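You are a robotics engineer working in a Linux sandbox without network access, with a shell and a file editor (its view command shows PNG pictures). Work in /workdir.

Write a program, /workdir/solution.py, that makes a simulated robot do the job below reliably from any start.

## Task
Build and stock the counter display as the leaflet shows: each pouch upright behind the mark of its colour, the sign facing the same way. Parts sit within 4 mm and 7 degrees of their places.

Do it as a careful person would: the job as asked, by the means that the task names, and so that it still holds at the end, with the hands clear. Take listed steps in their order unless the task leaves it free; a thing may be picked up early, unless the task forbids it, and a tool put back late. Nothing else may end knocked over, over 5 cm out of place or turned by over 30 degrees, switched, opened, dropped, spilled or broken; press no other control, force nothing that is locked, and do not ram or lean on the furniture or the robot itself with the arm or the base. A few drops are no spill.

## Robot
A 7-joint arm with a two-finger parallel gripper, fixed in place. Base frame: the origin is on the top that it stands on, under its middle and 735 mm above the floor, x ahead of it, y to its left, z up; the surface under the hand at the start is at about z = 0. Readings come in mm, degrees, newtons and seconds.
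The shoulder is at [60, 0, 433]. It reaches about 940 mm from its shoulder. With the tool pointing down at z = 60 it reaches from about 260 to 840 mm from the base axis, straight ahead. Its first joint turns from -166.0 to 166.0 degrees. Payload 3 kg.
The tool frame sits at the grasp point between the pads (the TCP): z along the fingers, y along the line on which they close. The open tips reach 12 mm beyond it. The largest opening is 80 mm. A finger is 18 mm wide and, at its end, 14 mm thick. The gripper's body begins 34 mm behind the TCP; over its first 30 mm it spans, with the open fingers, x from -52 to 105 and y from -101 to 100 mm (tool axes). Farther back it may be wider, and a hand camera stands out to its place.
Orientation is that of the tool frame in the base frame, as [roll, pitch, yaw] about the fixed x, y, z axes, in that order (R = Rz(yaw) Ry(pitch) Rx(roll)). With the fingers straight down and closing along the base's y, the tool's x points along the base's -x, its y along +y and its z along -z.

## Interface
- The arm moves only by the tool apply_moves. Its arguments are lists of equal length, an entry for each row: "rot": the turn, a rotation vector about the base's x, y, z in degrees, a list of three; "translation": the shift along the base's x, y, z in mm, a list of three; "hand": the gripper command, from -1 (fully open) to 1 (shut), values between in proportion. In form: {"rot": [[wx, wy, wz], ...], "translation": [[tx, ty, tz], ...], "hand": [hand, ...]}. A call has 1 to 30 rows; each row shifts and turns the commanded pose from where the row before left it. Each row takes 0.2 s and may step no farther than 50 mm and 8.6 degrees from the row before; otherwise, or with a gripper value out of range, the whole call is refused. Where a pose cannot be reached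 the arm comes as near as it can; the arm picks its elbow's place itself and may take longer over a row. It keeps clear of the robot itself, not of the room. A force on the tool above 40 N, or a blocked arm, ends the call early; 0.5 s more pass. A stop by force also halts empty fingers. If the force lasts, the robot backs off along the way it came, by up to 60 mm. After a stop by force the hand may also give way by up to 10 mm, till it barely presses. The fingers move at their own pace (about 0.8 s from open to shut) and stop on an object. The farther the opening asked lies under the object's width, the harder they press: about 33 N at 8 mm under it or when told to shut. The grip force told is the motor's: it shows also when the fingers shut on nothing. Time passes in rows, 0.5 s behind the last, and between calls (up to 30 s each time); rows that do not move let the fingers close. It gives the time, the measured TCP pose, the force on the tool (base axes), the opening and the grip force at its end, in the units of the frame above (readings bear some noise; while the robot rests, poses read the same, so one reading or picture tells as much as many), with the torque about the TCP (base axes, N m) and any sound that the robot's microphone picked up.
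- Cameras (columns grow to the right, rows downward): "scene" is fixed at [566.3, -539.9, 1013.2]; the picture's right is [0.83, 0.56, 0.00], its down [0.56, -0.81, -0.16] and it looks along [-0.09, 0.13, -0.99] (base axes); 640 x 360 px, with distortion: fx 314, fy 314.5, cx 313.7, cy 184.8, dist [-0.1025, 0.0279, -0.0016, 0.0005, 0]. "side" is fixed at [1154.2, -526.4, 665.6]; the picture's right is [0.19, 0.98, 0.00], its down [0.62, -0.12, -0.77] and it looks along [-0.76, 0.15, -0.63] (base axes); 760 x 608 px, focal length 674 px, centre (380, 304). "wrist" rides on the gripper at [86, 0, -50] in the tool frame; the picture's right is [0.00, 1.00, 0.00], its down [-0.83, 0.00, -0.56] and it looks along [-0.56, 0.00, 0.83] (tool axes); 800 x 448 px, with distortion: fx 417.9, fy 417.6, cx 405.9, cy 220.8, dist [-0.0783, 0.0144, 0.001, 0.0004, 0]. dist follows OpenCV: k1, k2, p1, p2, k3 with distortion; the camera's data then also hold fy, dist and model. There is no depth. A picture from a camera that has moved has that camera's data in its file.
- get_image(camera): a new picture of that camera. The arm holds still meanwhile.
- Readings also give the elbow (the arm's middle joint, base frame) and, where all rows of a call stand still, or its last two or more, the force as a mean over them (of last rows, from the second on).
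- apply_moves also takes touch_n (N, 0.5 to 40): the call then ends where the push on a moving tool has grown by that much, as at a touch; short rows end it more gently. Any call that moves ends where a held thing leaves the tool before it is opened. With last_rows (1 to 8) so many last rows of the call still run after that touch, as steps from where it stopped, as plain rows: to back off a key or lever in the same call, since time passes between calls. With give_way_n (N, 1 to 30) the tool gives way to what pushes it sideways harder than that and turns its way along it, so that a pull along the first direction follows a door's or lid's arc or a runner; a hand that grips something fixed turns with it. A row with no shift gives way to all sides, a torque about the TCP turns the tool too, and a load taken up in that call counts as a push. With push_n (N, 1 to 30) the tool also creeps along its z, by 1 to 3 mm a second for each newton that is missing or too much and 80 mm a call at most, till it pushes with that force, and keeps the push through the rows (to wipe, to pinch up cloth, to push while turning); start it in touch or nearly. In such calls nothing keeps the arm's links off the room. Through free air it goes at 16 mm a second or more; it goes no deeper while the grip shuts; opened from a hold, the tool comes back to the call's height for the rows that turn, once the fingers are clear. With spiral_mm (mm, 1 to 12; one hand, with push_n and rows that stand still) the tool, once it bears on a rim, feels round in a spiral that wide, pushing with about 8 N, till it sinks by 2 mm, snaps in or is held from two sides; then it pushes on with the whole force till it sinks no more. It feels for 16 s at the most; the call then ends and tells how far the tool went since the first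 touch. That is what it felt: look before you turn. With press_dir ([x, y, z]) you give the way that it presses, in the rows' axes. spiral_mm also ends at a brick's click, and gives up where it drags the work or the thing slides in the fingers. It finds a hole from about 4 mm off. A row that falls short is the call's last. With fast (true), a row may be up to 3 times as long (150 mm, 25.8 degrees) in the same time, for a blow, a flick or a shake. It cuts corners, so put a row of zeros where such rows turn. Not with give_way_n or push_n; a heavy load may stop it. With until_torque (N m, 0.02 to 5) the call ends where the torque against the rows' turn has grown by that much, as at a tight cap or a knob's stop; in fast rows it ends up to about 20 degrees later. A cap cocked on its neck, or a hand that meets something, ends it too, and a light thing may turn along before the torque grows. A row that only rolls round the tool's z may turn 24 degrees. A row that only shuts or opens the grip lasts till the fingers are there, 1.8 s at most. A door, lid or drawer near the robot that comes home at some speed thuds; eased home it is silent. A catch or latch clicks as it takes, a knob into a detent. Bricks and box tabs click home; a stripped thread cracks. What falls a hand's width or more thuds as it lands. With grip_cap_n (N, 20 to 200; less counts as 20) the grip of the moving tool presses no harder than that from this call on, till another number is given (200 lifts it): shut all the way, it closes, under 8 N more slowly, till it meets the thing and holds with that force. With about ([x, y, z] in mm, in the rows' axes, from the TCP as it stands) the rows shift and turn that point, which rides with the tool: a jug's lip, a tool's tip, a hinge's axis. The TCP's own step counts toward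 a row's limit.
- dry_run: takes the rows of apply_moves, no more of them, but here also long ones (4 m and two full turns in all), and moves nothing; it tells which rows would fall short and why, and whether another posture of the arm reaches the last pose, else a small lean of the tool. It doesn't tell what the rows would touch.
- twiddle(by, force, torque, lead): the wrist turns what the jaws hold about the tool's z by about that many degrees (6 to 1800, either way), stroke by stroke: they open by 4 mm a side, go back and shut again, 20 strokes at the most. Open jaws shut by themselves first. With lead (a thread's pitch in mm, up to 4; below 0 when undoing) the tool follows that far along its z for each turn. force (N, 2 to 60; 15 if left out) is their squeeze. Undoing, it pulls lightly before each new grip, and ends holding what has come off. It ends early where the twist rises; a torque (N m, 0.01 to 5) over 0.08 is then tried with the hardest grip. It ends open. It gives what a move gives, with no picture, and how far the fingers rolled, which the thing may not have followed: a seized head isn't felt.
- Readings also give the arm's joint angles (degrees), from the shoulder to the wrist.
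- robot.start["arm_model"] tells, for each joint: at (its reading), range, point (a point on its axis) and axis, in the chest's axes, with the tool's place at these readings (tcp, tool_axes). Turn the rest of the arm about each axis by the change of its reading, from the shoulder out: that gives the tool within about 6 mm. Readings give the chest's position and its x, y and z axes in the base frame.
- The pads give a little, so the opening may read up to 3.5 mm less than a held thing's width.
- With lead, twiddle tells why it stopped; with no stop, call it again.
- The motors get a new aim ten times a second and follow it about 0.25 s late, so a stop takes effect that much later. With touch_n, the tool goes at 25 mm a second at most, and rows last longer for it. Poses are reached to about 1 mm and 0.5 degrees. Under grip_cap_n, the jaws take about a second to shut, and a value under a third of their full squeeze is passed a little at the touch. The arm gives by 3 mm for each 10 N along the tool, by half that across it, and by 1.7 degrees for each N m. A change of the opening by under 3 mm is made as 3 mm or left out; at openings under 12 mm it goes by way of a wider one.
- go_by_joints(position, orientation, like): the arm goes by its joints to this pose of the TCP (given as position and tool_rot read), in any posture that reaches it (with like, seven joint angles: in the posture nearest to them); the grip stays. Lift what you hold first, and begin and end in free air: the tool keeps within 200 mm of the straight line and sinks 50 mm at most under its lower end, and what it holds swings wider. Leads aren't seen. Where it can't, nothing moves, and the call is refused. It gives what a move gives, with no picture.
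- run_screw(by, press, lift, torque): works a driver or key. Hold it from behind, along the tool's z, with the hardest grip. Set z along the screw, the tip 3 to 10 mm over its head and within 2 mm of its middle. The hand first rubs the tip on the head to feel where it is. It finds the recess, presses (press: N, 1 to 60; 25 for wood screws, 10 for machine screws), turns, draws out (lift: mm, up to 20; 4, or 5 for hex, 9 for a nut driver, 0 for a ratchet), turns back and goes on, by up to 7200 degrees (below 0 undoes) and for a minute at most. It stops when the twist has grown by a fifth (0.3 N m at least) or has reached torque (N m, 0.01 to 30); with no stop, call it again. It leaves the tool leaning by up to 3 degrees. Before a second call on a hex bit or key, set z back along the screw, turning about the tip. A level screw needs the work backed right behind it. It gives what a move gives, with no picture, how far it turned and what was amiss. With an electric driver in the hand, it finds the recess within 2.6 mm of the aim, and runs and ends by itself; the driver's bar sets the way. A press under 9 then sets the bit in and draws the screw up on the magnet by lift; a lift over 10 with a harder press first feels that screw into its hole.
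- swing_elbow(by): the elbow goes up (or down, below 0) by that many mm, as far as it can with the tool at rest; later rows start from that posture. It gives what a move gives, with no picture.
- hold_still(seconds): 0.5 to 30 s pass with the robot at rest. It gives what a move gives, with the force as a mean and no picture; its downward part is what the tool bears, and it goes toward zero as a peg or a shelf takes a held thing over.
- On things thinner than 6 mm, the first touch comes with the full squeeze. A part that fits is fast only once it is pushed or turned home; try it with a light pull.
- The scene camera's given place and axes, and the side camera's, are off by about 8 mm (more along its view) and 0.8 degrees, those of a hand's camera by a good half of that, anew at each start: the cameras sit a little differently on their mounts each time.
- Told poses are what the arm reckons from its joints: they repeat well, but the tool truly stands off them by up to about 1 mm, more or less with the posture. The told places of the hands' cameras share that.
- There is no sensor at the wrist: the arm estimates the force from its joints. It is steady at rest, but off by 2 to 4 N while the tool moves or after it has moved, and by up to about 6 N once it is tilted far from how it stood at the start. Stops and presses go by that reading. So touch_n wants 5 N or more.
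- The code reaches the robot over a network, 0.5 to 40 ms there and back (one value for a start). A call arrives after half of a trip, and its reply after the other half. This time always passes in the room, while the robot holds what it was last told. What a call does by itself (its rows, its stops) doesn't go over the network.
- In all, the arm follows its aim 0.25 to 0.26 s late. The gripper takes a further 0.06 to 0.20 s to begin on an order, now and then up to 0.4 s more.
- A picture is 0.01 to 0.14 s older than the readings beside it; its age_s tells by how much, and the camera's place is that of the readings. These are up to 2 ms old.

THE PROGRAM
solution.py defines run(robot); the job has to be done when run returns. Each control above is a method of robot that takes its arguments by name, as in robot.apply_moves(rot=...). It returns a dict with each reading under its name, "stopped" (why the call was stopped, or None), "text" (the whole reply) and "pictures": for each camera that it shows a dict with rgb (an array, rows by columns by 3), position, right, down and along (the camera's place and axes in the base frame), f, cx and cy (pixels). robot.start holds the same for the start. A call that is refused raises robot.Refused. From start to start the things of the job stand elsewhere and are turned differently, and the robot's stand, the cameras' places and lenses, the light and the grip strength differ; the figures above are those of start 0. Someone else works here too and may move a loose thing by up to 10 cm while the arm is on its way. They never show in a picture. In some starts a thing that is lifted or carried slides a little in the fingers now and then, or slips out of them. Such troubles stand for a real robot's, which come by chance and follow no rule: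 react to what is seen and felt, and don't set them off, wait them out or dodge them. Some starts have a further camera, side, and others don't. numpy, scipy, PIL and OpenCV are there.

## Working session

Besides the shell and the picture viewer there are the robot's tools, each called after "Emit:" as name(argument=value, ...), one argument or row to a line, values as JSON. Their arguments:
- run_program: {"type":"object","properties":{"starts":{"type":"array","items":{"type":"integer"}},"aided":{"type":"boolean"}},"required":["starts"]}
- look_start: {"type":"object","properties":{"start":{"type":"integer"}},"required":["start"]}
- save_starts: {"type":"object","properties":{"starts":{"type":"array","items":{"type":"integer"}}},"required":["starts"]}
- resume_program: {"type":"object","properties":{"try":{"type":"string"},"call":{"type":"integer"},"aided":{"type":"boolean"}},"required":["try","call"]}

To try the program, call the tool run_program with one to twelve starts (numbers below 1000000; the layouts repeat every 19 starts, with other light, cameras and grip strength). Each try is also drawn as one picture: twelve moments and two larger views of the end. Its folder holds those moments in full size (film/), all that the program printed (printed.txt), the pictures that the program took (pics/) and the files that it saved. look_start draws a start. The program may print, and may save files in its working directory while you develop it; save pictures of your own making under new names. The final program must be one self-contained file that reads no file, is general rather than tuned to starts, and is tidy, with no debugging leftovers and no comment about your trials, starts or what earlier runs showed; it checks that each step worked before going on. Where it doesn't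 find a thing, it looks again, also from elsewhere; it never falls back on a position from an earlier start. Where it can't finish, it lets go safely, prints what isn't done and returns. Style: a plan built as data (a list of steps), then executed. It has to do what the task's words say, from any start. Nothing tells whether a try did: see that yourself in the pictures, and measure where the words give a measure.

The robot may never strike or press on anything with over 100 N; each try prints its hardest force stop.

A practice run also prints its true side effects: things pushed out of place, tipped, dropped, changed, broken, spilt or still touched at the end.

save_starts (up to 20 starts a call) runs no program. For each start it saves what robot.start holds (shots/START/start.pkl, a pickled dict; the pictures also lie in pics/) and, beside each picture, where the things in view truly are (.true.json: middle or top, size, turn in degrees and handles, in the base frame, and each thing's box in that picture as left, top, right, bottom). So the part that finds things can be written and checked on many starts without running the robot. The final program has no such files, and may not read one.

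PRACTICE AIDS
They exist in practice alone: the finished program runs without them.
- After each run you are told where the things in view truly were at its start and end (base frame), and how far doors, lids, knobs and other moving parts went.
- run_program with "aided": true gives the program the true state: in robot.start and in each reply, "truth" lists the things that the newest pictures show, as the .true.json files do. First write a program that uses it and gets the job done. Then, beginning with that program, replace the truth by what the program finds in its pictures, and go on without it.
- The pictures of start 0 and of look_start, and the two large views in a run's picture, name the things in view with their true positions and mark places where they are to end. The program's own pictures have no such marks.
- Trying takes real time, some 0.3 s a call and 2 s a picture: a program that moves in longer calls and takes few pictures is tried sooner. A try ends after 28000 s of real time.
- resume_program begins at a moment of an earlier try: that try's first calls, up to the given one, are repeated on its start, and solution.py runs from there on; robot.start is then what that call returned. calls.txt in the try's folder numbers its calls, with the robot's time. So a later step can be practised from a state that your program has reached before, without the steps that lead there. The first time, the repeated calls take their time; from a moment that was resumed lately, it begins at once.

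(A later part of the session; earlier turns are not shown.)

```bash
cd /workdir; ls; wc -l src/*.py; cat src/60_job.py
```

```text
__pycache__
dev
pics
runs
shots
solution.py
src
src_016
src_026
src_035
start0
tab.py
    31 src/00_head.py
   209 src/10_geometry.py
   282 src/20_vision.py
   140 src/25_kinds.py
   190 src/30_arm.py
   362 src/40_planner.py
   127 src/50_finding.py
   139 src/55_astray.py
   673 src/60_job.py
  2153 total


# ---------------------------------------------------------------- getting about and looking

ALL_ROUND = np.arange(0, 360, 30)
ASKANCE = np.array([60, -60, 90, -90, 120, -120, 30, -30])


def heading_of(tool):
    return yaw_of(tool @ spin(z=90)) - 90


class Workplace:
    """What is known to stand about and to be in the hand, and the moves and looks that rest on that."""

    def __init__(self, robot):
        self.arm = Arm(robot)
        self.planner = Planner(self.arm.kinematics)
        self.things = []        # the base, the leaflet and all known parts but the held one
        self.base = None
        self.held = None
        self.grasp = None       # how the held part was taken, or where it last slid to
        self.grip = None        # the tool in the frame of the held part, as last seen
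        self.grip_seen = False  # whether the last picture showed that

    def others(self, thing):
        return [other for other in self.things if other is not thing]

    def built(self):
        return [thing for thing in self.things if thing.step]

    def loose(self):
        return [thing for thing in self.things if thing.kind in PARTS and not thing.step]

    def hand(self):
        return Hand(self.grasp.width if self.held else self.arm.asked_opening, self.held, self.grip)

    def move(self, *goals, **options):
        stopped = self.arm.glide(*goals, **options)
        if stopped:
            raise Trouble(f'a move was stopped: {stopped}')

    def rise(self, height=CRUISE):
        path = self.planner.climb(self.arm.aim, self.arm.joints, self.hand(), cloud_of(self.things), height)
        self.move(*[tool for tool, _ in path[1:]])

    def travel(self, goal):
        """To a pose in free air: straight if that is easy, else up, over by the joints, and down."""
        arm, hand, cloud = self.arm, self.hand(), cloud_of(self.things)
        if self.planner.straight(arm.aim, goal, arm.joints, hand, cloud):
            return self.move(goal)
        joints, strain = arm.kinematics.solve([goal])
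        if np.isinf(strain[0]):
            raise Trouble('a pose is out of reach')
        steady = self.held and (self.grasp.seat is not None or self.grip_seen or self.held.kind is POUCH)
        low = steady and any(thing.kind is LEAFLET for thing in self.things)
        up, down = self.planner.arch((arm.aim, arm.joints), (goal, joints[0]), hand, cloud, CARRY if low else CRUISE)
        self.move(*[tool for tool, _ in up[1:]])
        stopped = arm.swing(*down[0])
        if stopped:
            raise Trouble(f'a swing was stopped: {stopped}')
        self.move(*[tool for tool, _ in down[1:]])

    def look(self):
        view = self.arm.look()
        if self.held:
            self.measure_grip(view)
            view.carried = [replace(self.held, pose=view.tool @ inv(self.grip))]
        return view

    def look_at(self, target, distance, headings=ALL_ROUND, count=1, over=0):
        camera = self.arm.told_mount @ spin(x=7, y=22 if self.held else 0)
        tools = self.planner.vantages(target, distance, headings, camera, self.hand(), cloud_of(self.things),
                                      count, over)
        bearing = self.arm.kinematics.bearing(target)
        views = []
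        for tool in sorted(tools, key=lambda tool: wrap(bearing - heading_of(tool) + 45)):
            self.travel(tool)
            views.append(self.look())
        return views

    def fit(self, thing, views, doubt=STILL):
        """Fits a thing that is not in the hand; the doubt's x runs along it."""
        place = thing.pose if thing.step or thing.astray else levelled(thing.pose, thing.kind.floor)
        return fit_edges(views, thing.shape, place, doubt, self.others(thing), thing.kind.axes)

    def holds(self):
        return 0.4 * self.grasp.width < self.arm.opening < self.grasp.width + (7 if self.held.astray else 3)

    def measure_grip(self, view):
        """Where the held part sits between the pads: as it was taken, or slid and swung down by its weight.

        Of a pouch, only a sideways offset or a large change can be told, and nothing while its body is squeezed.
        """
        kind, taken = self.held.kind, self.grasp.grip
        if not self.holds():
            raise Trouble(f'the {kind.name} has left the hand')
        if kind is POUCH and self.grasp.seat is None:
            return
        place = view.tool @ inv(taken)
        hanging = taken @ shift(z=5) @ spin(y=math.degrees(math.atan2(*-view.tool[2, [0, 2]])))
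        fit = firm = fit_edges([view], kind.shape, place, FIRM, self.things, taken)
        for doubt in (SLID, SWUNG, TWISTED)[:2 + (self.grasp.seat is None)] if firm.support < 1.1 * kind.sure else ():
            loose = fit_edges([view], kind.shape, place, doubt, self.things, hanging)
            if loose.support > fit.support + 0.15 and loose.count > 0.6 * firm.count:
                fit = loose
        self.grip_seen, grip = fit.good(0.42, 15), inv(fit.pose) @ view.tool
        if self.grip_seen and kind is POUCH and np.linalg.norm(gap(taken, grip)) < 11:
            self.grip = taken @ shift(y=0.7 * difference(taken, grip)[1])
        elif self.grip_seen:
            self.grip, self.grasp = grip, self.grasp if fit is firm else replace(self.grasp, grip=grip)

    def measure_display(self, views):
        """Corrects the display's pose, and the views' by it.  Where little of the base shows, its parts must."""
        fit = self.fit(self.base, views)
        if fit.good(0.65):
            self.move_display(fit.pose)
            for view in views if len(views) > 1 else ():
                own = self.fit(self.base, [view], REGISTERED)
                view.eye = self.base.pose @ inv(own.pose) @ view.eye if own.good() else view.eye
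            return
        fits = [fit] + [self.fit(part, views) for part in self.built() if part.kind is not POUCH]
        if sum(fit.count * (0.55 - fit.support) for fit in fits) > 8:
            raise Trouble('the display is not where it was')

    def move_display(self, place):
        change = place @ inv(self.base.pose)
        for thing in [self.base] + self.built():
            thing.pose = change @ thing.pose


class Scout(Workplace):
    """Finds the base, the leaflet and the loose parts."""

    def __init__(self, robot):
        super().__init__(robot)
        self.calibrated = False
        self.views = []         # the pictures of the last survey
        self.former = []        # parts as they were last known, before they were to be found anew
        self.refuted = {}       # for each flavour, the places where the last survey found no pouch behind its colour

    def scan(self, target, distance, headings=ALL_ROUND, count=1, over=CRUISE - 15):
        views = self.look_at(target, distance, headings, count, min(over, 200) if self.held else over)
        self.views += views
        return views

    def overview_hints(self, kinds):
        view = self.arm.overview()
        gaze = apply(view.eye, (0, 0, -view.eye[2, 3] / view.eye[2, 2]))
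        found = [guess for kind in kinds for guess in guesses([view], kind, gaze, 510, 5)[:6]]
        return [(score, thing.middle) for score, thing in found] + [(0.1, place) for place in ring(gaze, 200)]

    def find_display(self):
        visited = []
        for _ in range(5):
            headings = ALL_ROUND
            if self.base and not visited:
                lead = self.base.middle
                headings = yaw_of(self.base.pose) + 90 + np.array([0, 25, -25, 50, -50, 75, -75])
            else:
                lead = next_lead(self.overview_hints([BASE]), visited)
            visited.append(lead)
            views = self.scan(lead, 440, np.roll(headings, 4 * len(visited) - 4))
            if views and self.spot_display(views, lead) and self.pin_display():
                return
        raise Trouble('the base is not to be found')

    def spot_display(self, views, centre):
        kind = replace(BASE, colourings=(self.base.colours,)) if self.calibrated else BASE
        candidates = [guess for _, guess in guesses(views, kind, centre, 240, 4)[:4]] + [self.base] * self.calibrated
        fits = []
        for guess in candidates:
            parts = [replace(part, pose=guess.pose @ inv(self.base.pose) @ part.pose) for part in self.built()]
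            fits.append((fit_edges(views, BASE.shape, guess.pose, ROUGH, parts), guess))
        fit, guess = max(fits, key=lambda fit: fit[0].support, default=(Fit(None), None))
        if not fit.good(0.52 if self.calibrated else 0.6, 60):
            return False
        if self.base is None:
            self.base = guess
            self.things.append(guess)
        self.base.colours = guess.colours
        self.move_display(fit.pose)
        return True

    def pin_display(self):
        """Measures the base closely.  The first time, it also shows how the hand camera sits on its mount."""
        arm = self.arm
        if self.calibrated:
            fit = self.fit(self.base, self.scan(self.base.middle, 350, count=2, over=190), (3, 3, 0.6, 0.3, 0.3, 1))
            if fit.good(0.52):
                self.move_display(fit.pose)
            return fit.good(0.52)
        views = self.scan(self.base.middle, 310, count=6, over=190)
        mount, place, quality = calibrate(views, BASE.shape, self.base.pose, arm.mount)
        if len(views) > 2 and quality > 0.8:
            arm.mount, self.base.pose, self.calibrated = mount, place, True
            for view in self.views:
                view.eye = view.told @ mount
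            arm.counter_tint = counter_tint(views, self.base)
            for view in self.views:
                view.counter_tint = arm.counter_tint
        return self.calibrated

    def colours_for(self, step):
        return step.kind.colourings[0] if step.mark is None else (self.base.colours[step.mark],) * 3

    def missing(self):
        """How many parts of each kind and colouring are not known."""
        return (Counter((step.kind, self.colours_for(step)) for step in PLAN)
                - Counter((thing.kind, thing.colours) for thing in self.things))

    def recall_parts(self):
        """Takes note of the parts that are still where they were last known."""
        unseen = self.former[::-1]
        while unseen:
            lead = next_lead([(1, part.middle) for part in unseen], [])
            near = [part for part in unseen if math.dist(part.middle, lead) < 200]
            unseen = [part for part in unseen if part not in near]
            views = self.scan(lead, 420, count=3)
            for part in near:
                others = self.things + [other for other in near if not part.overlaps(other)]
                place = part.pose if part.astray else levelled(part.pose, part.kind.floor)
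                fit = fit_edges(views, part.shape, place, ADRIFT if part.astray else NUDGED, others, part.kind.axes)
                if part.kind.proved(fit, -0.06 * (part.kind is POUCH)) and fit.ample() and self.missing()[part.kind, part.colours]:
                    part.pose = fit.pose
                    if not any(part.overlaps(other) for other in self.things if other.kind is part.kind):
                        self.things.append(part)
                        self.former.remove(part)

    def find_parts(self):
        visited = []
        while self.missing() and len(visited) < 9:
            kinds = [kind for kind in PARTS if any(kind is wanted for wanted, _ in self.missing())]
            hints = [(0.7 if thing.astray else 1.0, thing.middle) for thing in self.former if thing.kind in kinds]
            if len(visited) > 3 or not hints:
                hunches = self.overview_hints(kind for kind in kinds if kind is not SIDE)
                hunches += [(0.35, thing.middle) for thing in self.loose()]
                hunches += [(0.2, place) for place in ring(self.base.middle, 280)]
                hints += [hunch for hunch in hunches if 140 < math.dist(hunch[1], self.base.middle) < 480]
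                hints += [(0.3, self.base.middle)] * (len(visited) > 3)
            lead = next_lead(hints, visited)
            views = self.scan(lead, 420, ALL_ROUND + 15 * len(visited), count=3)
            visited.append(lead)
            if views and not self.spot_standing(views, kinds, lead) and (self.former or len(visited) > 3):
                self.spot_fallen(views, kinds, lead)

    def admit(self, part, views):
        """Takes note of a part that has been found.  A sign must also show which way it faces."""
        if part.kind is SIGN:
            part.pose = facing(views, part, self.things)
        if part.pose is not None and self.missing()[part.kind, part.colours]:
            self.things.append(part)

    def spot_standing(self, views, kinds, centre):
        found = []
        for kind in kinds:
            count = sum(count for (wanted, _), count in self.missing().items() if wanted is kind)
            found += identify(views, kind, centre, self.things + found, count)
        for part in found:
            others = self.things + [other for other in found if other is not part]
            level = levelled(part.pose, part.kind.floor)
            fit, upended = (fit_edges(views, part.shape, place, STILL, others, part.kind.axes)
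                            for place in (level, level @ shift(z=2 * part.shape.middle[2]) @ spin(x=180)))
            part.pose = fit.pose
            if part.kind.proved(fit, -0.06) and fit.ample() and fit.support > upended.support - 0.02:
                self.admit(part, views)
        return any(part in self.things for part in found)

    def close_in(self, views, colour, centre):
        """The fit of a fallen pouch, or None.  It is told by its label, in a closer look where its colour shows."""
        evidence = Evidence(views, POUCH, colour, centre, self.things)
        for _ in range(3):
            places = list(filter(evidence.possible, evidence.search(280, self.refuted[colour])))
            if not places:
                return None
            middle = apply(places[0], POUCH.shape.middle)
            close = self.look_at(middle, 230, count=4, over=100)
            fit = close and find_astray(close, POUCH, colour, middle, 50, self.things)
            if fit:
                return fit
            self.refuted[colour].append(middle)
        return None

    def spot_fallen(self, views, kinds, centre):
        for kind, colours in sorted(self.missing().elements(), key=lambda wanted: kinds.index(wanted[0])):
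            fit = (self.close_in(views, colours[0], centre) if kind is POUCH
                   else find_astray(views, kind, colours[0], centre, 280, self.things))
            if fit:
                standing = tilt_of(fit.pose) < 4 and abs(fit.pose[2, 3] - kind.floor) < 2.5
< truncated lines 313-390 >
...take(*choice, step)

    def draw_clear(self, part, start, end):
        arm, self.misses = self.arm, 0
        arm.grip(0)
        self.travel(shift(z=40) @ start)
        if arm.glide(shift(z=-8) @ start, pace=3, touch_n=TOUCH) and (arm.tool - start)[2, 3] < 8:
            arm.glide(shift(z=-1.5) @ arm.aim)
            arm.glide(shift(*(end - start)[:3, 3]) @ arm.aim, pace=5, touch_n=2 * TOUCH)
            part.pose = shift(*(arm.tool - start)[:2, 3]) @ part.pose
        self.move(shift(z=40) @ arm.aim, pace=10)
        self.survey()

    def locate(self, part, views, doubt):
        fit = self.fit(part, views, doubt)
        if doubt is ADRIFT:
            far = self.fit(replace(part, pose=self.fit(part, views, 4 * np.array(doubt)).pose), views, doubt)
            fit = far if far.support > fit.support + 0.05 else fit
        if not (fit.good(part.kind.sure - 0.12, 10) if doubt is ACROSS else part.kind.proved(fit, 0.08)):
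            raise Trouble(f'the {part.kind.name} is not where it was')
        part.pose = fit.pose

    def take(self, part, grasp, step):
        arm = self.arm
        if abs(arm.asked_opening - grasp.ajar) > 1:
            arm.grip(grasp.ajar)
        if not part.step:
            headings = ALL_ROUND if part.astray else heading_of(grasp.pick(part.pose)) + ASKANCE
            views, planned = self.look_at(part.middle, 150 + part.shape.radius, headings, 2 + part.astray), part.pose
            self.locate(part, views, ADRIFT if part.astray else STILL)
            if np.linalg.norm(gap(planned, part.pose)) > 8:
                return
        self.tried[step].append(grasp.grip)
        self.misses += 1
        self.travel(grasp.pick(part.pose, grasp.depth + 18))
        if grasp.seat is not None:
            self.locate(part, [self.look()], ACROSS)
        goal = grasp.pick(part.pose)
        self.move(grasp.pick(part.pose, grasp.depth + 4))
        if grasp.seat is None:
            arm.trim(grasp.pick(part.pose, grasp.depth + 4))
        stopped = arm.glide(goal, pace=4, touch_n=TOUCH)
        short = difference(arm.tool, goal)[2] if stopped else 0.0
        if short > grasp.spare + 1:
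            self.move(grasp.pick(part.pose, grasp.depth + 18), pace=10)
            raise Trouble(f'the fingers met something at the {part.kind.name}')
        if not stopped and grasp.seat is not None:
            arm.trim(goal)
        arm.grip(0)
        self.things.remove(part)
        self.held, self.grasp = part, replace(grasp, grip=grasp.grip @ shift(z=-short))
        self.grip, part.step, part.seated = self.grasp.grip, None, None
        if not self.holds():
            raise Trouble(f'the fingers did not get the {part.kind.name}')
        self.move(shift(z=22) @ arm.aim, pace=5)
        self.look()
        self.misses = 0

    def release(self, opening, retreat):
        part, self.held = self.held, None
        self.things.append(part)
        self.arm.grip(opening)
        self.move(retreat, pace=10)

    def lower(self, floor):
        """Lowers the held part till it bears, which is to be with the tool at about some height, and lets it go."""
        arm, part, touched = self.arm, self.held, np.inf
        for beyond in (16, 24, 32, 40):
            stopped = arm.glide(shift(z=floor - beyond - arm.tool[2, 3]) @ arm.aim, pace=1.5, touch_n=TOUCH)
            if stopped and (arm.tool[2, 3] < floor + 3.5 or arm.tool[2, 3] > touched - 2):
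                break
            touched = arm.tool[2, 3] if stopped else np.inf
        part.pose, part.astray = arm.tool @ inv(self.grip), True
        self.move(shift(z=1.5) @ arm.aim)
        part.pose = grounded(part.kind, laid(part.kind, part.pose))
        self.release(self.grasp.ajar, arm.aim @ shift(z=-50))

    def set_down(self, step):
        """Stands the held part on bare counter, where it can be taken anew."""
        self.rise(CARRY)
        self.look()
        place = self.planner.park(self.held, self.grip, self.grasp.ajar, step, self.base.pose, self.things, self.ground())
        if place is None:
            raise Trouble(f'there is no room to set the {self.held.kind.name} down')
        self.travel(shift(z=35) @ place @ self.grip)
        self.look()
        self.move(shift(z=10) @ place @ self.grip, pace=8)
        self.arm.trim(shift(z=10) @ place @ self.grip)
        self.lower((place @ self.grip)[2, 3])

    def sink(self):
        self.lower(self.arm.tool[2, 3] - self.hand().lowest(self.arm.tool))

    def tool_for(self, place):
        """The tool's pose with the held part at a pose in the base's frame."""
        return self.base.pose @ place @ self.grip

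    def height_over(self, place):
        return (self.arm.tool - self.tool_for(place))[2, 3]

    def sight(self):
        """Measures the held part and the display in one picture.  Returns the part's pose in the base's frame."""
        view = self.look()
        if not self.grip_seen and self.held.kind is not POUCH:
            raise Trouble(f'the {self.held.kind.name} is not in the hand as it was')
        self.measure_display([view])
        return inv(self.base.pose) @ view.tool @ inv(self.grip)

    def feel(self, *places, touch=TOUCH):
        """Moves the held part slowly through poses in the base's frame.  False if it meets something."""
        lag = self.arm.aim @ inv(self.arm.tool)
        return not self.arm.glide(*[lag @ self.tool_for(place) for place in places], pace=2, touch_n=touch)

    def hover(self, place, lead, keen=(0, 0, 0)):
        self.move(self.tool_for(place), pace=6)
        self.arm.trim(self.tool_for(place), apply(inv(self.grip), lead), self.base.pose[:3, :3] @ keen)

    def slot_in(self, seat, entry, hop):
        """A side has next to no play, so its back corner goes in first and is drawn to the slot's end.

        The slot's inner wall has a gap, so the front is splayed toward the outer wall, which guides it.
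        """
        corner, (aside, beyond, splay) = shift(y=53), hop

        def tilted(y, z, tilt=0, splay=0):
            return shift(aside, y, entry + z) @ seat @ corner @ spin(-tilt, 0, np.sign(seat[0, 3]) * splay) @ inv(corner)

        self.hover(tilted(-2.5, 1.5, 5, splay), corner[:3, 3], keen=(1, 0, 0))
        if self.feel(tilted(-2.5, -4.5, 5, splay)) or self.height_over(tilted(-2.5, -2.5, 5)) < 0:
            self.feel(tilted(beyond, -4.5, 4, splay), tilted(beyond + 0.3, -4.5, 1, splay / 2), tilted(0.8, -7),
                      tilted(0.3, -entry - 2), touch=TOUCH + 2)

    def tip_in(self, seat, entry, hop):
        """The step block's ends don't show while it is held, so one goes in well short and makes room for the other."""
        end = math.copysign(1, hop[0])
        corner = (90.3 * end, 0, 0)

        def tilted(x, z, tilt):
            return shift(x * end, 0, entry + z) @ seat @ shift(*corner) @ spin(y=tilt * end) @ inv(shift(*corner))

        self.hover(tilted(-6, 3, 4), corner)
        self.feel(tilted(-6, -7, 4), tilted(2.5, -7, 4), tilted(2.5, -7, 0), tilted(0, -10, 0))

    def set_in(self, step, seat, height, hop):
        """Straight down.  No notch guides a pouch, so it is lined up once more while it still hangs free."""
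        x, y = hop[0] + step.berth * (height > 0.9 * step.entry), hop[1]
        self.hover(shift(x, y, height) @ seat, (0, 0, 0))
        end = shift(*np.clip(hop, -1, 1), 3 if step.kind is POUCH else -1.5) @ seat
        free = self.feel(*[shift(x, y, height - 13) @ seat] * int(height > 17), end)
        over = self.height_over(seat) + (0 if free else 3)
        if step.kind is POUCH and over < step.kind.slack + 2:
            self.arm.trim(self.tool_for(shift(z=over) @ seat), apply(inv(self.grip), POUCH.shape.middle))
            self.feel(shift(z=-0.7) @ seat)

    def seat(self, step):
        """Puts the held part into its seat and lets it go."""
        part = self.held
        options = self.planner.seatable([replace(self.grasp, grip=self.grip)], step, self.base.pose,
                                        cloud_of(self.things), least=0.3)
        if not options:
            raise Trouble(f'the {part.kind.name} cannot be seated as it is held')
        grasp = min(options, key=lambda option: option.cost)
        aside = shift(y=-85) if step.kind is STEP else shift(x=step.berth)
        self.travel(self.tool_for(aside @ shift(z=CARRY - step.seat[2]) @ grasp.seat))
        self.sight()
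        self.move(self.tool_for(aside @ shift(z=step.entry + 9) @ grasp.seat), pace=20)
        self.sight()
        height = step.entry + 4
        for hop in step.kind.hops:
            if gap(self.grip, grasp.grip)[1] > 9:
                raise Trouble(f'the {part.kind.name} has turned in the hand')
            if step.kind is SIDE:
                self.slot_in(grasp.seat, step.entry, hop)
            elif step.kind is STEP and height > step.entry:
                self.tip_in(grasp.seat, step.entry, hop)
            else:
                self.set_in(step, grasp.seat, height, hop)
            place = self.sight()
            short = np.abs(apply(place, part.shape.corners) - apply(grasp.seat, part.shape.corners))[:, 2].max()
            if short < step.kind.slack:
                part.pose = levelled(self.base.pose @ place, self.base.pose[2, 3] + step.seat[2])
                part.step, part.astray, self.reviewed = step, False, False
                return self.release(step.kind.ajar, shift(z=step.kind.depth + 12) @ self.arm.aim)
            height = step.entry + 3 if step.kind is SIDE else short + 6
            self.move(shift(z=max(0, grasp.seat[2, 3] + height - place[2, 3])) @ self.arm.aim, pace=6)
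        raise Trouble(f'the {step.name} will not go in')

    def judge(self, part, views, tolerance, width=1.0):
        """Measures a part in the display."""
        turn = 180 * round(yaw_of(inv(self.base.pose) @ part.pose) / 180)
        goal = self.base.pose @ shift(*part.step.seat) @ spin(z=turn)
        fit = fit_edges(views, part.shape, part.pose, width * np.array(part.kind.play), self.others(part))
        part.seated = None
        if fit.count > 15 and part.kind.proved(fit, 0.1):
            middle = shift(*part.shape.middle)
            x, y, z, *turn = difference(goal @ middle, fit.pose @ middle)
            part.pose = fit.pose
            part.seated = bool(math.hypot(x, y) < tolerance and abs(z) < 3 and np.linalg.norm(turn) < 5.5)

    def inspect(self, part, tolerance):
        """Checks that a part sits as it should, with a second, fuller look if it seems not to."""
        headings, views = heading_of(self.arm.aim) + ASKANCE, []
        for width in (1.0, 2.5):
            views += self.look_at(part.middle, 270, ALL_ROUND if views else headings, count=2 + bool(views))
            self.measure_display(views)
            self.judge(part, views, tolerance, width)
            if part.seated:
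                return
        if part.seated is None:
            self.forget([part])
            raise Trouble(f'the {part.step.name} is not to be seen in its place')
        print(f'Setback: the {part.step.name} does not sit as it should')

    def review(self):
        """Checks the display, all but what the rails have shut in; what is in doubt counts as not done."""
        views = self.look_at(apply(self.base.pose, (0, 0, 80)), 330, count=3)
        self.measure_display(views)
        shut_in = (SIDE, STEP) if any(part.kind is RAIL for part in self.built()) else ()
        for part in self.built():
            if part.seated and part.kind not in shut_in:
                self.judge(part, views, 3.5)
                part.seated = part.seated or None
        self.reviewed = True

    def placed(self, step):
        return next((part for part in self.built() if part.step is step), None)

    def perform(self, step):
        """Takes a step one stage on: a stray is stood up, any other part is seated and checked."""
        if not self.held and (not self.placed(step) or self.placed(step).seated is False):
            self.fetch(step)
        if self.held:
            (self.set_down if self.grasp.seat is None else self.seat)(step)
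        if self.placed(step):
            self.inspect(self.placed(step), 2.7 if len(self.tried[step]) < 2 else 3.5)

    def check_hand(self):
        """Opens a hand that has lost its part, and notes where that was."""
        if self.held and not self.holds():
            part, self.held, self.reviewed = self.held, None, False
            part.pose, part.astray = shift(*self.arm.tool[:2, 3]) @ inv(shift(*part.shape.middle)), True
            self.former.append(part)
            self.arm.grip(self.grasp.ajar)

    def recover(self, step):
        """Looks all over anew.  A part that gives trouble twice in one hold is set down."""
        self.check_hand()
        twice, self.troubled = self.held and self.held is self.troubled, self.held
        self.survey()
        if twice:
            self.set_down(step)
        if self.built() and not self.held and not self.reviewed:
            self.review()

    def undone(self):
        return [step for step in PLAN if not any(part.step is step and part.seated for part in self.things)]

    def next_step(self):
        """The first step that is not done, but the order within a row of pouches is free."""
        first, *rest = self.undone() or PLAN[-1:]
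        row = [step for step in rest if step.kind is POUCH and step.seat[1:] == first.seat[1:]]
        return min([first] + row, key=lambda step: step in self.put_off)

    def note_setback(self, trouble):
        print(f'Setback: {trouble}')
        self.arm.aim = self.arm.tool

    def work(self):
        stages, unsure = Counter(), True
        while self.undone() or not self.reviewed:
            step = self.next_step()
            stages[step] += 1
            if stages[step] > 22:
                return
            try:
                if unsure:
                    self.recover(step)
                elif self.undone():
                    self.perform(step)
                else:
                    self.review()
                unsure = False
            except (Trouble, self.arm.robot.Refused) as trouble:
                self.note_setback(trouble)
                unsure = True

    def withdraw(self):
        """Leaves the hand empty and clear of all.  A part that can't be set down is lowered where it is."""
        for let_go in (lambda: self.set_down(self.next_step()), self.sink, None):
            try:
                self.check_hand()
                if self.held and let_go:
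                    let_go()
                self.rise()
                return
            except (Trouble, self.arm.robot.Refused) as trouble:
                self.note_setback(trouble)

    def run(self):
        self.work()
        self.withdraw()
        undone = ', '.join(step.name for step in self.undone())
        print(f'Not done: {undone}' if undone else 'The display is done.')


def run(robot):
    Job(robot).run()
```

```bash
cd /workdir; sed -n 305,395p src/60_job.py
```

```text
        if self.held:
            return self.find_display()
        self.views, self.refuted = [], defaultdict(list)
        self.find_display()
        self.forget(self.loose())
        self.recall_parts()
        self.find_parts()
        self.find_leaflet()
        self.former = self.former if self.missing() else []

    def ground(self):
        """Points on the counter, and how far each is from anything that was not seen to be bare counter."""
        grid = plane_grid(self.base.middle, 520, 10)
        values, seen = coloured(self.views, 'counter', grid, self.things)
        bare = ((values > 0.2).sum(0) > 0.6 * seen.sum(0)) & (seen.sum(0) > 1)
        for part in self.loose():
            skin = apply(part.pose, part.shape.skin)
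            if skin[:, 2].min() < 3 and part.astray:
                bare |= cKDTree(skin[:, :2]).query(grid[..., :2])[0] < 10
        labels = cv2.connectedComponents(cv2.medianBlur(bare.astype(np.uint8), 3), connectivity=4)[1]
        counter = np.isin(labels, labels[np.linalg.norm(grid - self.base.middle, axis=2) < 150]) & (labels > 0)
        return grid.reshape(-1, 3), 10 * cv2.distanceTransform(counter.astype(np.uint8), cv2.DIST_L2, 3).ravel()


# ---------------------------------------------------------------- the job

class Job(Scout):
    def __init__(self, robot):
        super().__init__(robot)
        self.tried = defaultdict(list)  # for each step, the grips with which it has been begun
        self.put_off = set()            # the steps for which no part could be taken
        self.misses = 0                 # how often in a row a part was not got
        self.troubled = None            # the part that was in the hand at the last setback
        self.reviewed = False           # whether the whole display has been checked since it last changed

    def select(self, parts, step):
        """One of the parts and the grasp for it, or None.  The back row gets the pouches that are harder to take."""
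        options = [(part, self.planner.choose(part, step, self.base.pose, self.others(part), self.tried[step]))
                   for part in parts]
        sense = -1 if step.kind is POUCH and not self.tried[step] else 1
        return min((option for option in options if option[1]), key=lambda option: sense * option[1].cost, default=None)

    def fetch(self, step):
        """Takes a part for a step, a stray first.

        A stray that gives no hold is left till its neighbours have gone, if it is out of the way; else it is drawn clear.
        """
        parts = [part for part in self.built() if part.step is step] or [
            part for part in self.loose() if part.kind is step.kind and part.colours == self.colours_for(step)]
        strays, standing = ([part for part in parts if part.astray == astray] for astray in (True, False))
        choice = self.select(strays, step)
        if not choice and all(math.dist(part.middle, self.base.middle) > 170 for part in strays):
            choice = self.select(standing, step)
            if not choice and step not in self.put_off:
                return self.put_off.add(step)
        for part in strays if not choice or self.misses > 1 else ():
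            stroke = self.planner.drag(part, step, self.base.pose, self.others(part), self.ground())
            if stroke:
                return self.draw_clear(part, *stroke)
        choice = choice or self.select(standing, step)
        if not choice:
            raise Trouble(f'no {step.kind.name} can be taken' if parts else f'no {step.kind.name} is to be found')
        self.take(*choice, step)

    def draw_clear(self, part, start, end):
        arm, self.misses = self.arm, 0
        arm.grip(0)
        self.travel(shift(z=40) @ start)
        if arm.glide(shift(z=-8) @ start, pace=3, touch_n=TOUCH) and (arm.tool - start)[2, 3] < 8:
            arm.glide(shift(z=-1.5) @ arm.aim)
            arm.glide(shift(*(end - start)[:3, 3]) @ arm.aim, pace=5, touch_n=2 * TOUCH)
            part.pose = shift(*(arm.tool - start)[:2, 3]) @ part.pose
        self.move(shift(z=40) @ arm.aim, pace=10)
        self.survey()

    def locate(self, part, views, doubt):
        fit = self.fit(part, views, doubt)
        if doubt is ADRIFT:
            far = self.fit(replace(part, pose=self.fit(part, views, 4 * np.array(doubt)).pose), views, doubt)
            fit = far if far.support > fit.support + 0.05 else fit
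        if not (fit.good(part.kind.sure - 0.12, 10) if doubt is ACROSS else part.kind.proved(fit, 0.08)):
            raise Trouble(f'the {part.kind.name} is not where it was')
        part.pose = fit.pose

    def take(self, part, grasp, step):
        arm = self.arm
        if abs(arm.asked_opening - grasp.ajar) > 1:
            arm.grip(grasp.ajar)
        if not part.step:
            headings = ALL_ROUND if part.astray else heading_of(grasp.pick(part.pose)) + ASKANCE
            views, planned = self.look_at(part.middle, 150 + part.shape.radius, headings, 2 + part.astray), part.pose
```

```bash
cd /workdir; cat src/00_head.py src/25_kinds.py; cat dev/conf.py dev/build.sh dev/i1.py dev/inject.py
```

```text
"""Builds and stocks the counter display.  Lengths are in mm, angles in degrees, forces in N."""
import math
from collections import Counter, defaultdict
from dataclasses import dataclass, replace
from functools import cached_property, lru_cache
from itertools import islice, permutations, product

import cv2
import numpy as np
from numpy.linalg import inv
from scipy.optimize import least_squares
from scipy.spatial import ConvexHull, cKDTree
from scipy.spatial.transform import Rotation

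SIDE_X = 95.2
MARK_X = (-59.1, 0.0, 59.1)
EDGE_NOISE = 0.5
PITCHES = (0, -8, 8, -15, 15, -22, 22, -29, 29, -36, 36, -43, 43)
LEANS = (0, 5, -5, 10, -10)
TOUCH = 7.0
FLAT = 14.0         # the cost of laying a part down, after which it has to be stood up yet
CARRY = 205.0       # a part that is carried so high clears all but the leaflet and the sign
CRUISE = 300.0      # nothing on the counter, the leaflet included, is this tall
COLOURS = {         # hue, its tolerance, and the purity from which a colour counts
    'red': (2, 14, 0.48), 'yellow': (45, 13, 0.57), 'green': (122, 40, 0.3),
    'pink': (335, 19, 0.35), 'blue': (217, 28, 0.38),
}
TINTS = {           # log(red / green) and log(green / blue) over those of the counter, and their tolerances
    'counter': (0, 0, 0.06, 0.085), 'paper': (-0.12, -0.15, 0.08, 0.09), 'card': (0.07, 0.25, 0.11, 0.17),
}
FLAVOURS = ('green', 'yellow', 'red')


# ---------------------------------------------------------------- the kit and the plan

@dataclass(frozen=True, eq=False)
class Kind:
    name: str
    shape: Shape
    patches: tuple = ()         # level cuts (x, y, half length, half width, z) in which its colour shows
    colourings: tuple = ()      # the colours that those patches may have
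    floor: float = 6.0          # the height at which it stands at first
    sure: float = 0.68          # the share of its edges that proves it to be there
    holds: tuple = ()           # places (x, y) on its upper edge where it may be held, the best first
    depth: float = 0.0          # how far under that edge the fingertips may go
    heading: float = 0.0        # of the hand, in the part's frame, for pads flat on its faces
    thickness: float = 5.5      # the opening when it is held there
    ajar: float = 13.0          # the opening with which the fingers go round it
    reversible: bool = False    # it may go in either way round
    hops: tuple = ()            # offsets (x, y) for each try at putting it in; a side's also hold its splay
    slack: float = 10.0         # it counts as home if it stops no farther over its seat
    play: tuple = (1.5, 1.5, 1.5, 1.5, 1, 1)    # the doubt of its pose once it is let go there
    spans: tuple = ()           # where it may be pinched if it has fallen: (x, y, z, axis, width)
    stances: tuple = ()         # how it may be set down: (cost, turn about x, turn about y)

    @property
    def axes(self):
        """A pose in its middle, with x along it."""
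        return shift(*self.shape.middle) @ spin(z=self.heading)

    def proved(self, fit, allowance=0.0):
        return fit.support > self.sure - allowance and fit.ends > 0.75 * self.sure - allowance / 2


def both_ways(*places, y=0):
    return ((0, y), *[(sign * x, y) for x in places for sign in (1, -1)])


def plain(*colours):
    return tuple((colour,) * 3 for colour in colours)


def board_spans(height):
    return tuple((x, 0, height / 2, axis, width) for axis, width in ((2, height), (1, 6))
                 for x in (0, 35, -35, 70, -70, 104, -104))


NUDGES = ((0, 0), (0, 0), (2.5, 0.8), (-2.5, -0.8), (2.5, -0.8), (-2.5, 0.8), (6, 0), (-6, 0), (11, 0), (-11, 0))
BOARD_STANCES = ((0, 0, 0), (3, 0, 90), (3, 0, -90), (FLAT, 90, 0), (FLAT, -90, 0))
BASE = Kind('base', base_shape(), tuple((x, -55, 25, 7, 24.6) for x in MARK_X), tuple(permutations(FLAVOURS)),
            floor=0.0)
SIDE = Kind('side', side_shape(), ((0, 0, 3, 51, 30), (0, 21, 3, 30, 75), (0, 40, 3, 12, 125)), plain('card'),
            holds=tuple((0, y) for y in (42, 34, 24, 12, 4)), depth=34, heading=90, slack=6,
            hops=((0, 2.3, 0.9), (0, 2.3, 0.9), (0.35, 3, 1.2), (-0.35, 2.3, 0.9), (0, 3, 1.2)),
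            spans=((0, 42, 150, 1, 22), (0, -46, 28, 2, 56),
                   *[(0, y, z, 0, 6) for y, z in ((42, 140), (44, 85), (44, 10), (0, 10), (-44, 20), (2, 85))]),
            stances=((0, 0, 0), (3, -90, 0), (FLAT, 0, 90), (FLAT, 0, -90)))
STEP = Kind('step block', step_shape(), ((0, 0, 89, 17, 46), (0, 16, 89, 3, 60)), plain('blue'),
            holds=both_ways(12, 24, 32, 38, y=16), depth=12, slack=5,
            hops=((0, 0), (0, 0), (-0.1, 0), (0, 0.8), (-0.1, -0.8), (0, 1.5), (0, -1.5)),
            spans=tuple((x, *span) for x in (0, 35, -35, 70, -70) for span in (
                (-10, 24, 2, 48), (16, 30.9, 2, 61.8), (0, 10, 1, 37.6), (0, 38, 1, 37.6))),
            stances=BOARD_STANCES)
RAIL = Kind('rail', board_shape(36), ((0, 0, 108, 3, 34), (0, 0, 108, 3, 24)), plain('pink'),
            holds=both_ways(8, 16, 24, 34), depth=24, reversible=True, hops=NUDGES,
            spans=board_spans(36), stances=BOARD_STANCES)
SIGN = Kind('sign', board_shape(68), ((0, 0, 108, 3, 66), (0, 0, 108, 3, 54)), plain('yellow'),
            holds=both_ways(8, 16, 24), depth=30, hops=NUDGES, spans=board_spans(68), stances=BOARD_STANCES)
POUCH = Kind('pouch', pouch_shape(), ((0, 0, 21, 3, 76), (0, 0, 21, 7, 64)), plain(*FLAVOURS), sure=0.38,
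             holds=both_ways(6, 12), depth=11, thickness=1.1, ajar=9, reversible=True, play=(2.5, 1.5, 0.8, 0.4, 0.4, 1),
             hops=((0, 0), (0, 0), (0, 1.5), (0, -1.5), (2, 0), (-2, 0), (0, 2.5), (0, -2.5)),
             spans=((0, 0, 54, 0, 55), (0, 0, 44, 0, 55), (0, 0, 25, 0, 55), (0, 0, 46, 1, 21), (0, 0, 20, 1, 21)),
             stances=((0, 0, 0), (0.5, 8, 0), (0.5, -8, 0), (5, 0, 90), (5, 0, -90), (FLAT, 90, 0), (FLAT, -90, 0)))
LEAFLET = Kind('leaflet', leaflet_shape(9), floor=0.0)
MARK = Kind('mark', Shape([box((-28, 28), (-66.5, -45), (0, 25))]))
PARTS = (SIGN, RAIL, SIDE, POUCH, STEP)
STANCES = (spin(), spin(y=90), spin(y=-90), spin(x=90), spin(x=-90), spin(x=180))


@dataclass(frozen=True)
class Step:
    name: str
    kind: Kind
    seat: tuple         # the middle of the part's foot, in the base's frame
    entry: float        # the height over the seat at which the part first comes between others
    mark: int = None    # the colour mark that a pouch stands behind
    berth: float = 0.0  # how far it keeps along x from its neighbour on the way in
    drops: range = range(1)     # how far over its seat it may be let go


def row_of_pouches(row, y, z, drops):
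    return [Step(f'{row} {place} pouch', POUCH, (MARK_X[mark], y, z), 92, mark, 2 * (mark - 1), drops)
            for mark, place in ((1, 'middle'), (0, 'left'), (2, 'right'))]


PLAN = [
    Step('left side', SIDE, (-SIDE_X, 0, 10), 14),
    Step('right side', SIDE, (SIDE_X, 0, 10), 14),
    Step('step block', STEP, (0, 8, 16), 126),
    Step('front rail', RAIL, (0, -40, 30), 36),
    Step('middle rail', RAIL, (0, -8, 70), 36),
    Step('back rail', RAIL, (0, 24, 105.2), 36),
    *row_of_pouches('back', 8.3, 64, drops=range(1)),
    *row_of_pouches('front', -24.3, 24, drops=range(15)),
    Step('sign', SIGN, (0, 40, 142), 36),
]


@dataclass(eq=False)
class Thing:
    kind: Kind
    pose: np.ndarray
    colours: tuple = None
    step: Step = None       # the step that has put it into the display
    seated: bool = None     # whether it sits there as it should; None till that is seen
    astray: bool = False    # it does not stand upright on its tray

    @property
    def shape(self):
        return self.kind.shape

    @property
    def middle(self):
        return apply(self.pose, self.shape.middle)

    def showing(self, colour):
        """What there is of a colour on it, as a list of things."""
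        if self.kind is BASE and colour in FLAVOURS:
            return [Thing(MARK, self.pose @ shift(x=MARK_X[self.colours.index(colour)]))]
        return [self] * (self.kind is LEAFLET or colour == ('card' if self.kind is BASE else self.colours[0]))

    def depths_in(self, other):
        """How deep each point of its skin lies inside another thing."""
        return -other.shape.distance(apply(inv(other.pose) @ self.pose, self.shape.skin))

    def overlaps(self, other):
        return (self.depths_in(other) > -2).mean() > 0.08

    def pierces(self, other):
        limit = 0.3 if self.kind is other.kind is POUCH else 0.04
        return other.kind is not LEAFLET and (self.depths_in(other) > 2.5).mean() > limit

VERBOSE = False
LOGFITS = ('fit', 'measure_grip', 'judge', 'spot_display', 'spot_standing', 'leaflet_in', 'recall_parts')
TRACED = ('survey', 'spot_standing', 'spot_fallen', 'close_in', 'recall_parts', 'find_leaflet', 'select', 'take', 'seat', 'release', 'inspect', 'set_down', 'draw_clear', 'review')
SPEAK = ('run', 'note_setback', 'inspect')

SAY_EVENTS = 0
MAXCALLS, MAXCPU = 1500, 700
#!/bin/bash
# usage: build.sh [final | extra dev files...]
cd /workdir
if [ "$1" = final ]; then cat src/*.py > solution.py; else
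{ cat src/*.py; cat dev/conf.py dev/hooks.py; for f in "$@"; do cat dev/$f.py; done; } > solution.py; fi
python3 -m py_compile solution.py && wc -l solution.py


SUBSET, POOL, DROPS, SHARE, SEED, LOW = [9, 10, 11], None, 3, (0.0, 0.35), 1, 0.5
MAXCALLS, MAXCPU = 800, 520


_run0, _seat0, _undone0 = run, Job.seat, Job.undone


def _seat(self, step):
    todo = CTX.setdefault('drops', None)
    if todo is None:
        CTX['rng'] = np.random.default_rng(int(abs(self.base.pose[0, 3])) // 5 + SEED)
        pool = POOL or SUBSET or range(13)
        todo = CTX['drops'] = [PLAN[i] for i in (DROPS if not isinstance(DROPS, int) else CTX['rng'].choice(pool, DROPS, replace=False))]
    if step in todo:
        todo.remove(step)
        rng = CTX['rng']
        low = rng.random() < LOW
        path = self.planner.climb(self.arm.aim, self.arm.joints, self.hand(), cloud_of(self.things), rng.uniform(50, 200) if low else CARRY)
        self.move(*[tool for tool, _ in path[1:]])
        if not low:
            goal = self.tool_for(shift(z=CARRY - step.seat[2]) @ self.grasp.seat)
            goal[2, 3] = max(goal[2, 3], self.arm.aim[2, 3])
            self.travel(between(self.arm.aim, goal, rng.uniform(*SHARE)))
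        self.arm.grip(40); self.arm.rest(2); self.arm.grip(0)
        raise Trouble('injected ' + step.name + ' low' * low)
    _seat0(self, step)


Job.seat = _seat
Job.undone = lambda self: [s for s in _undone0(self) if SUBSET is None or PLAN.index(s) in SUBSET]
```

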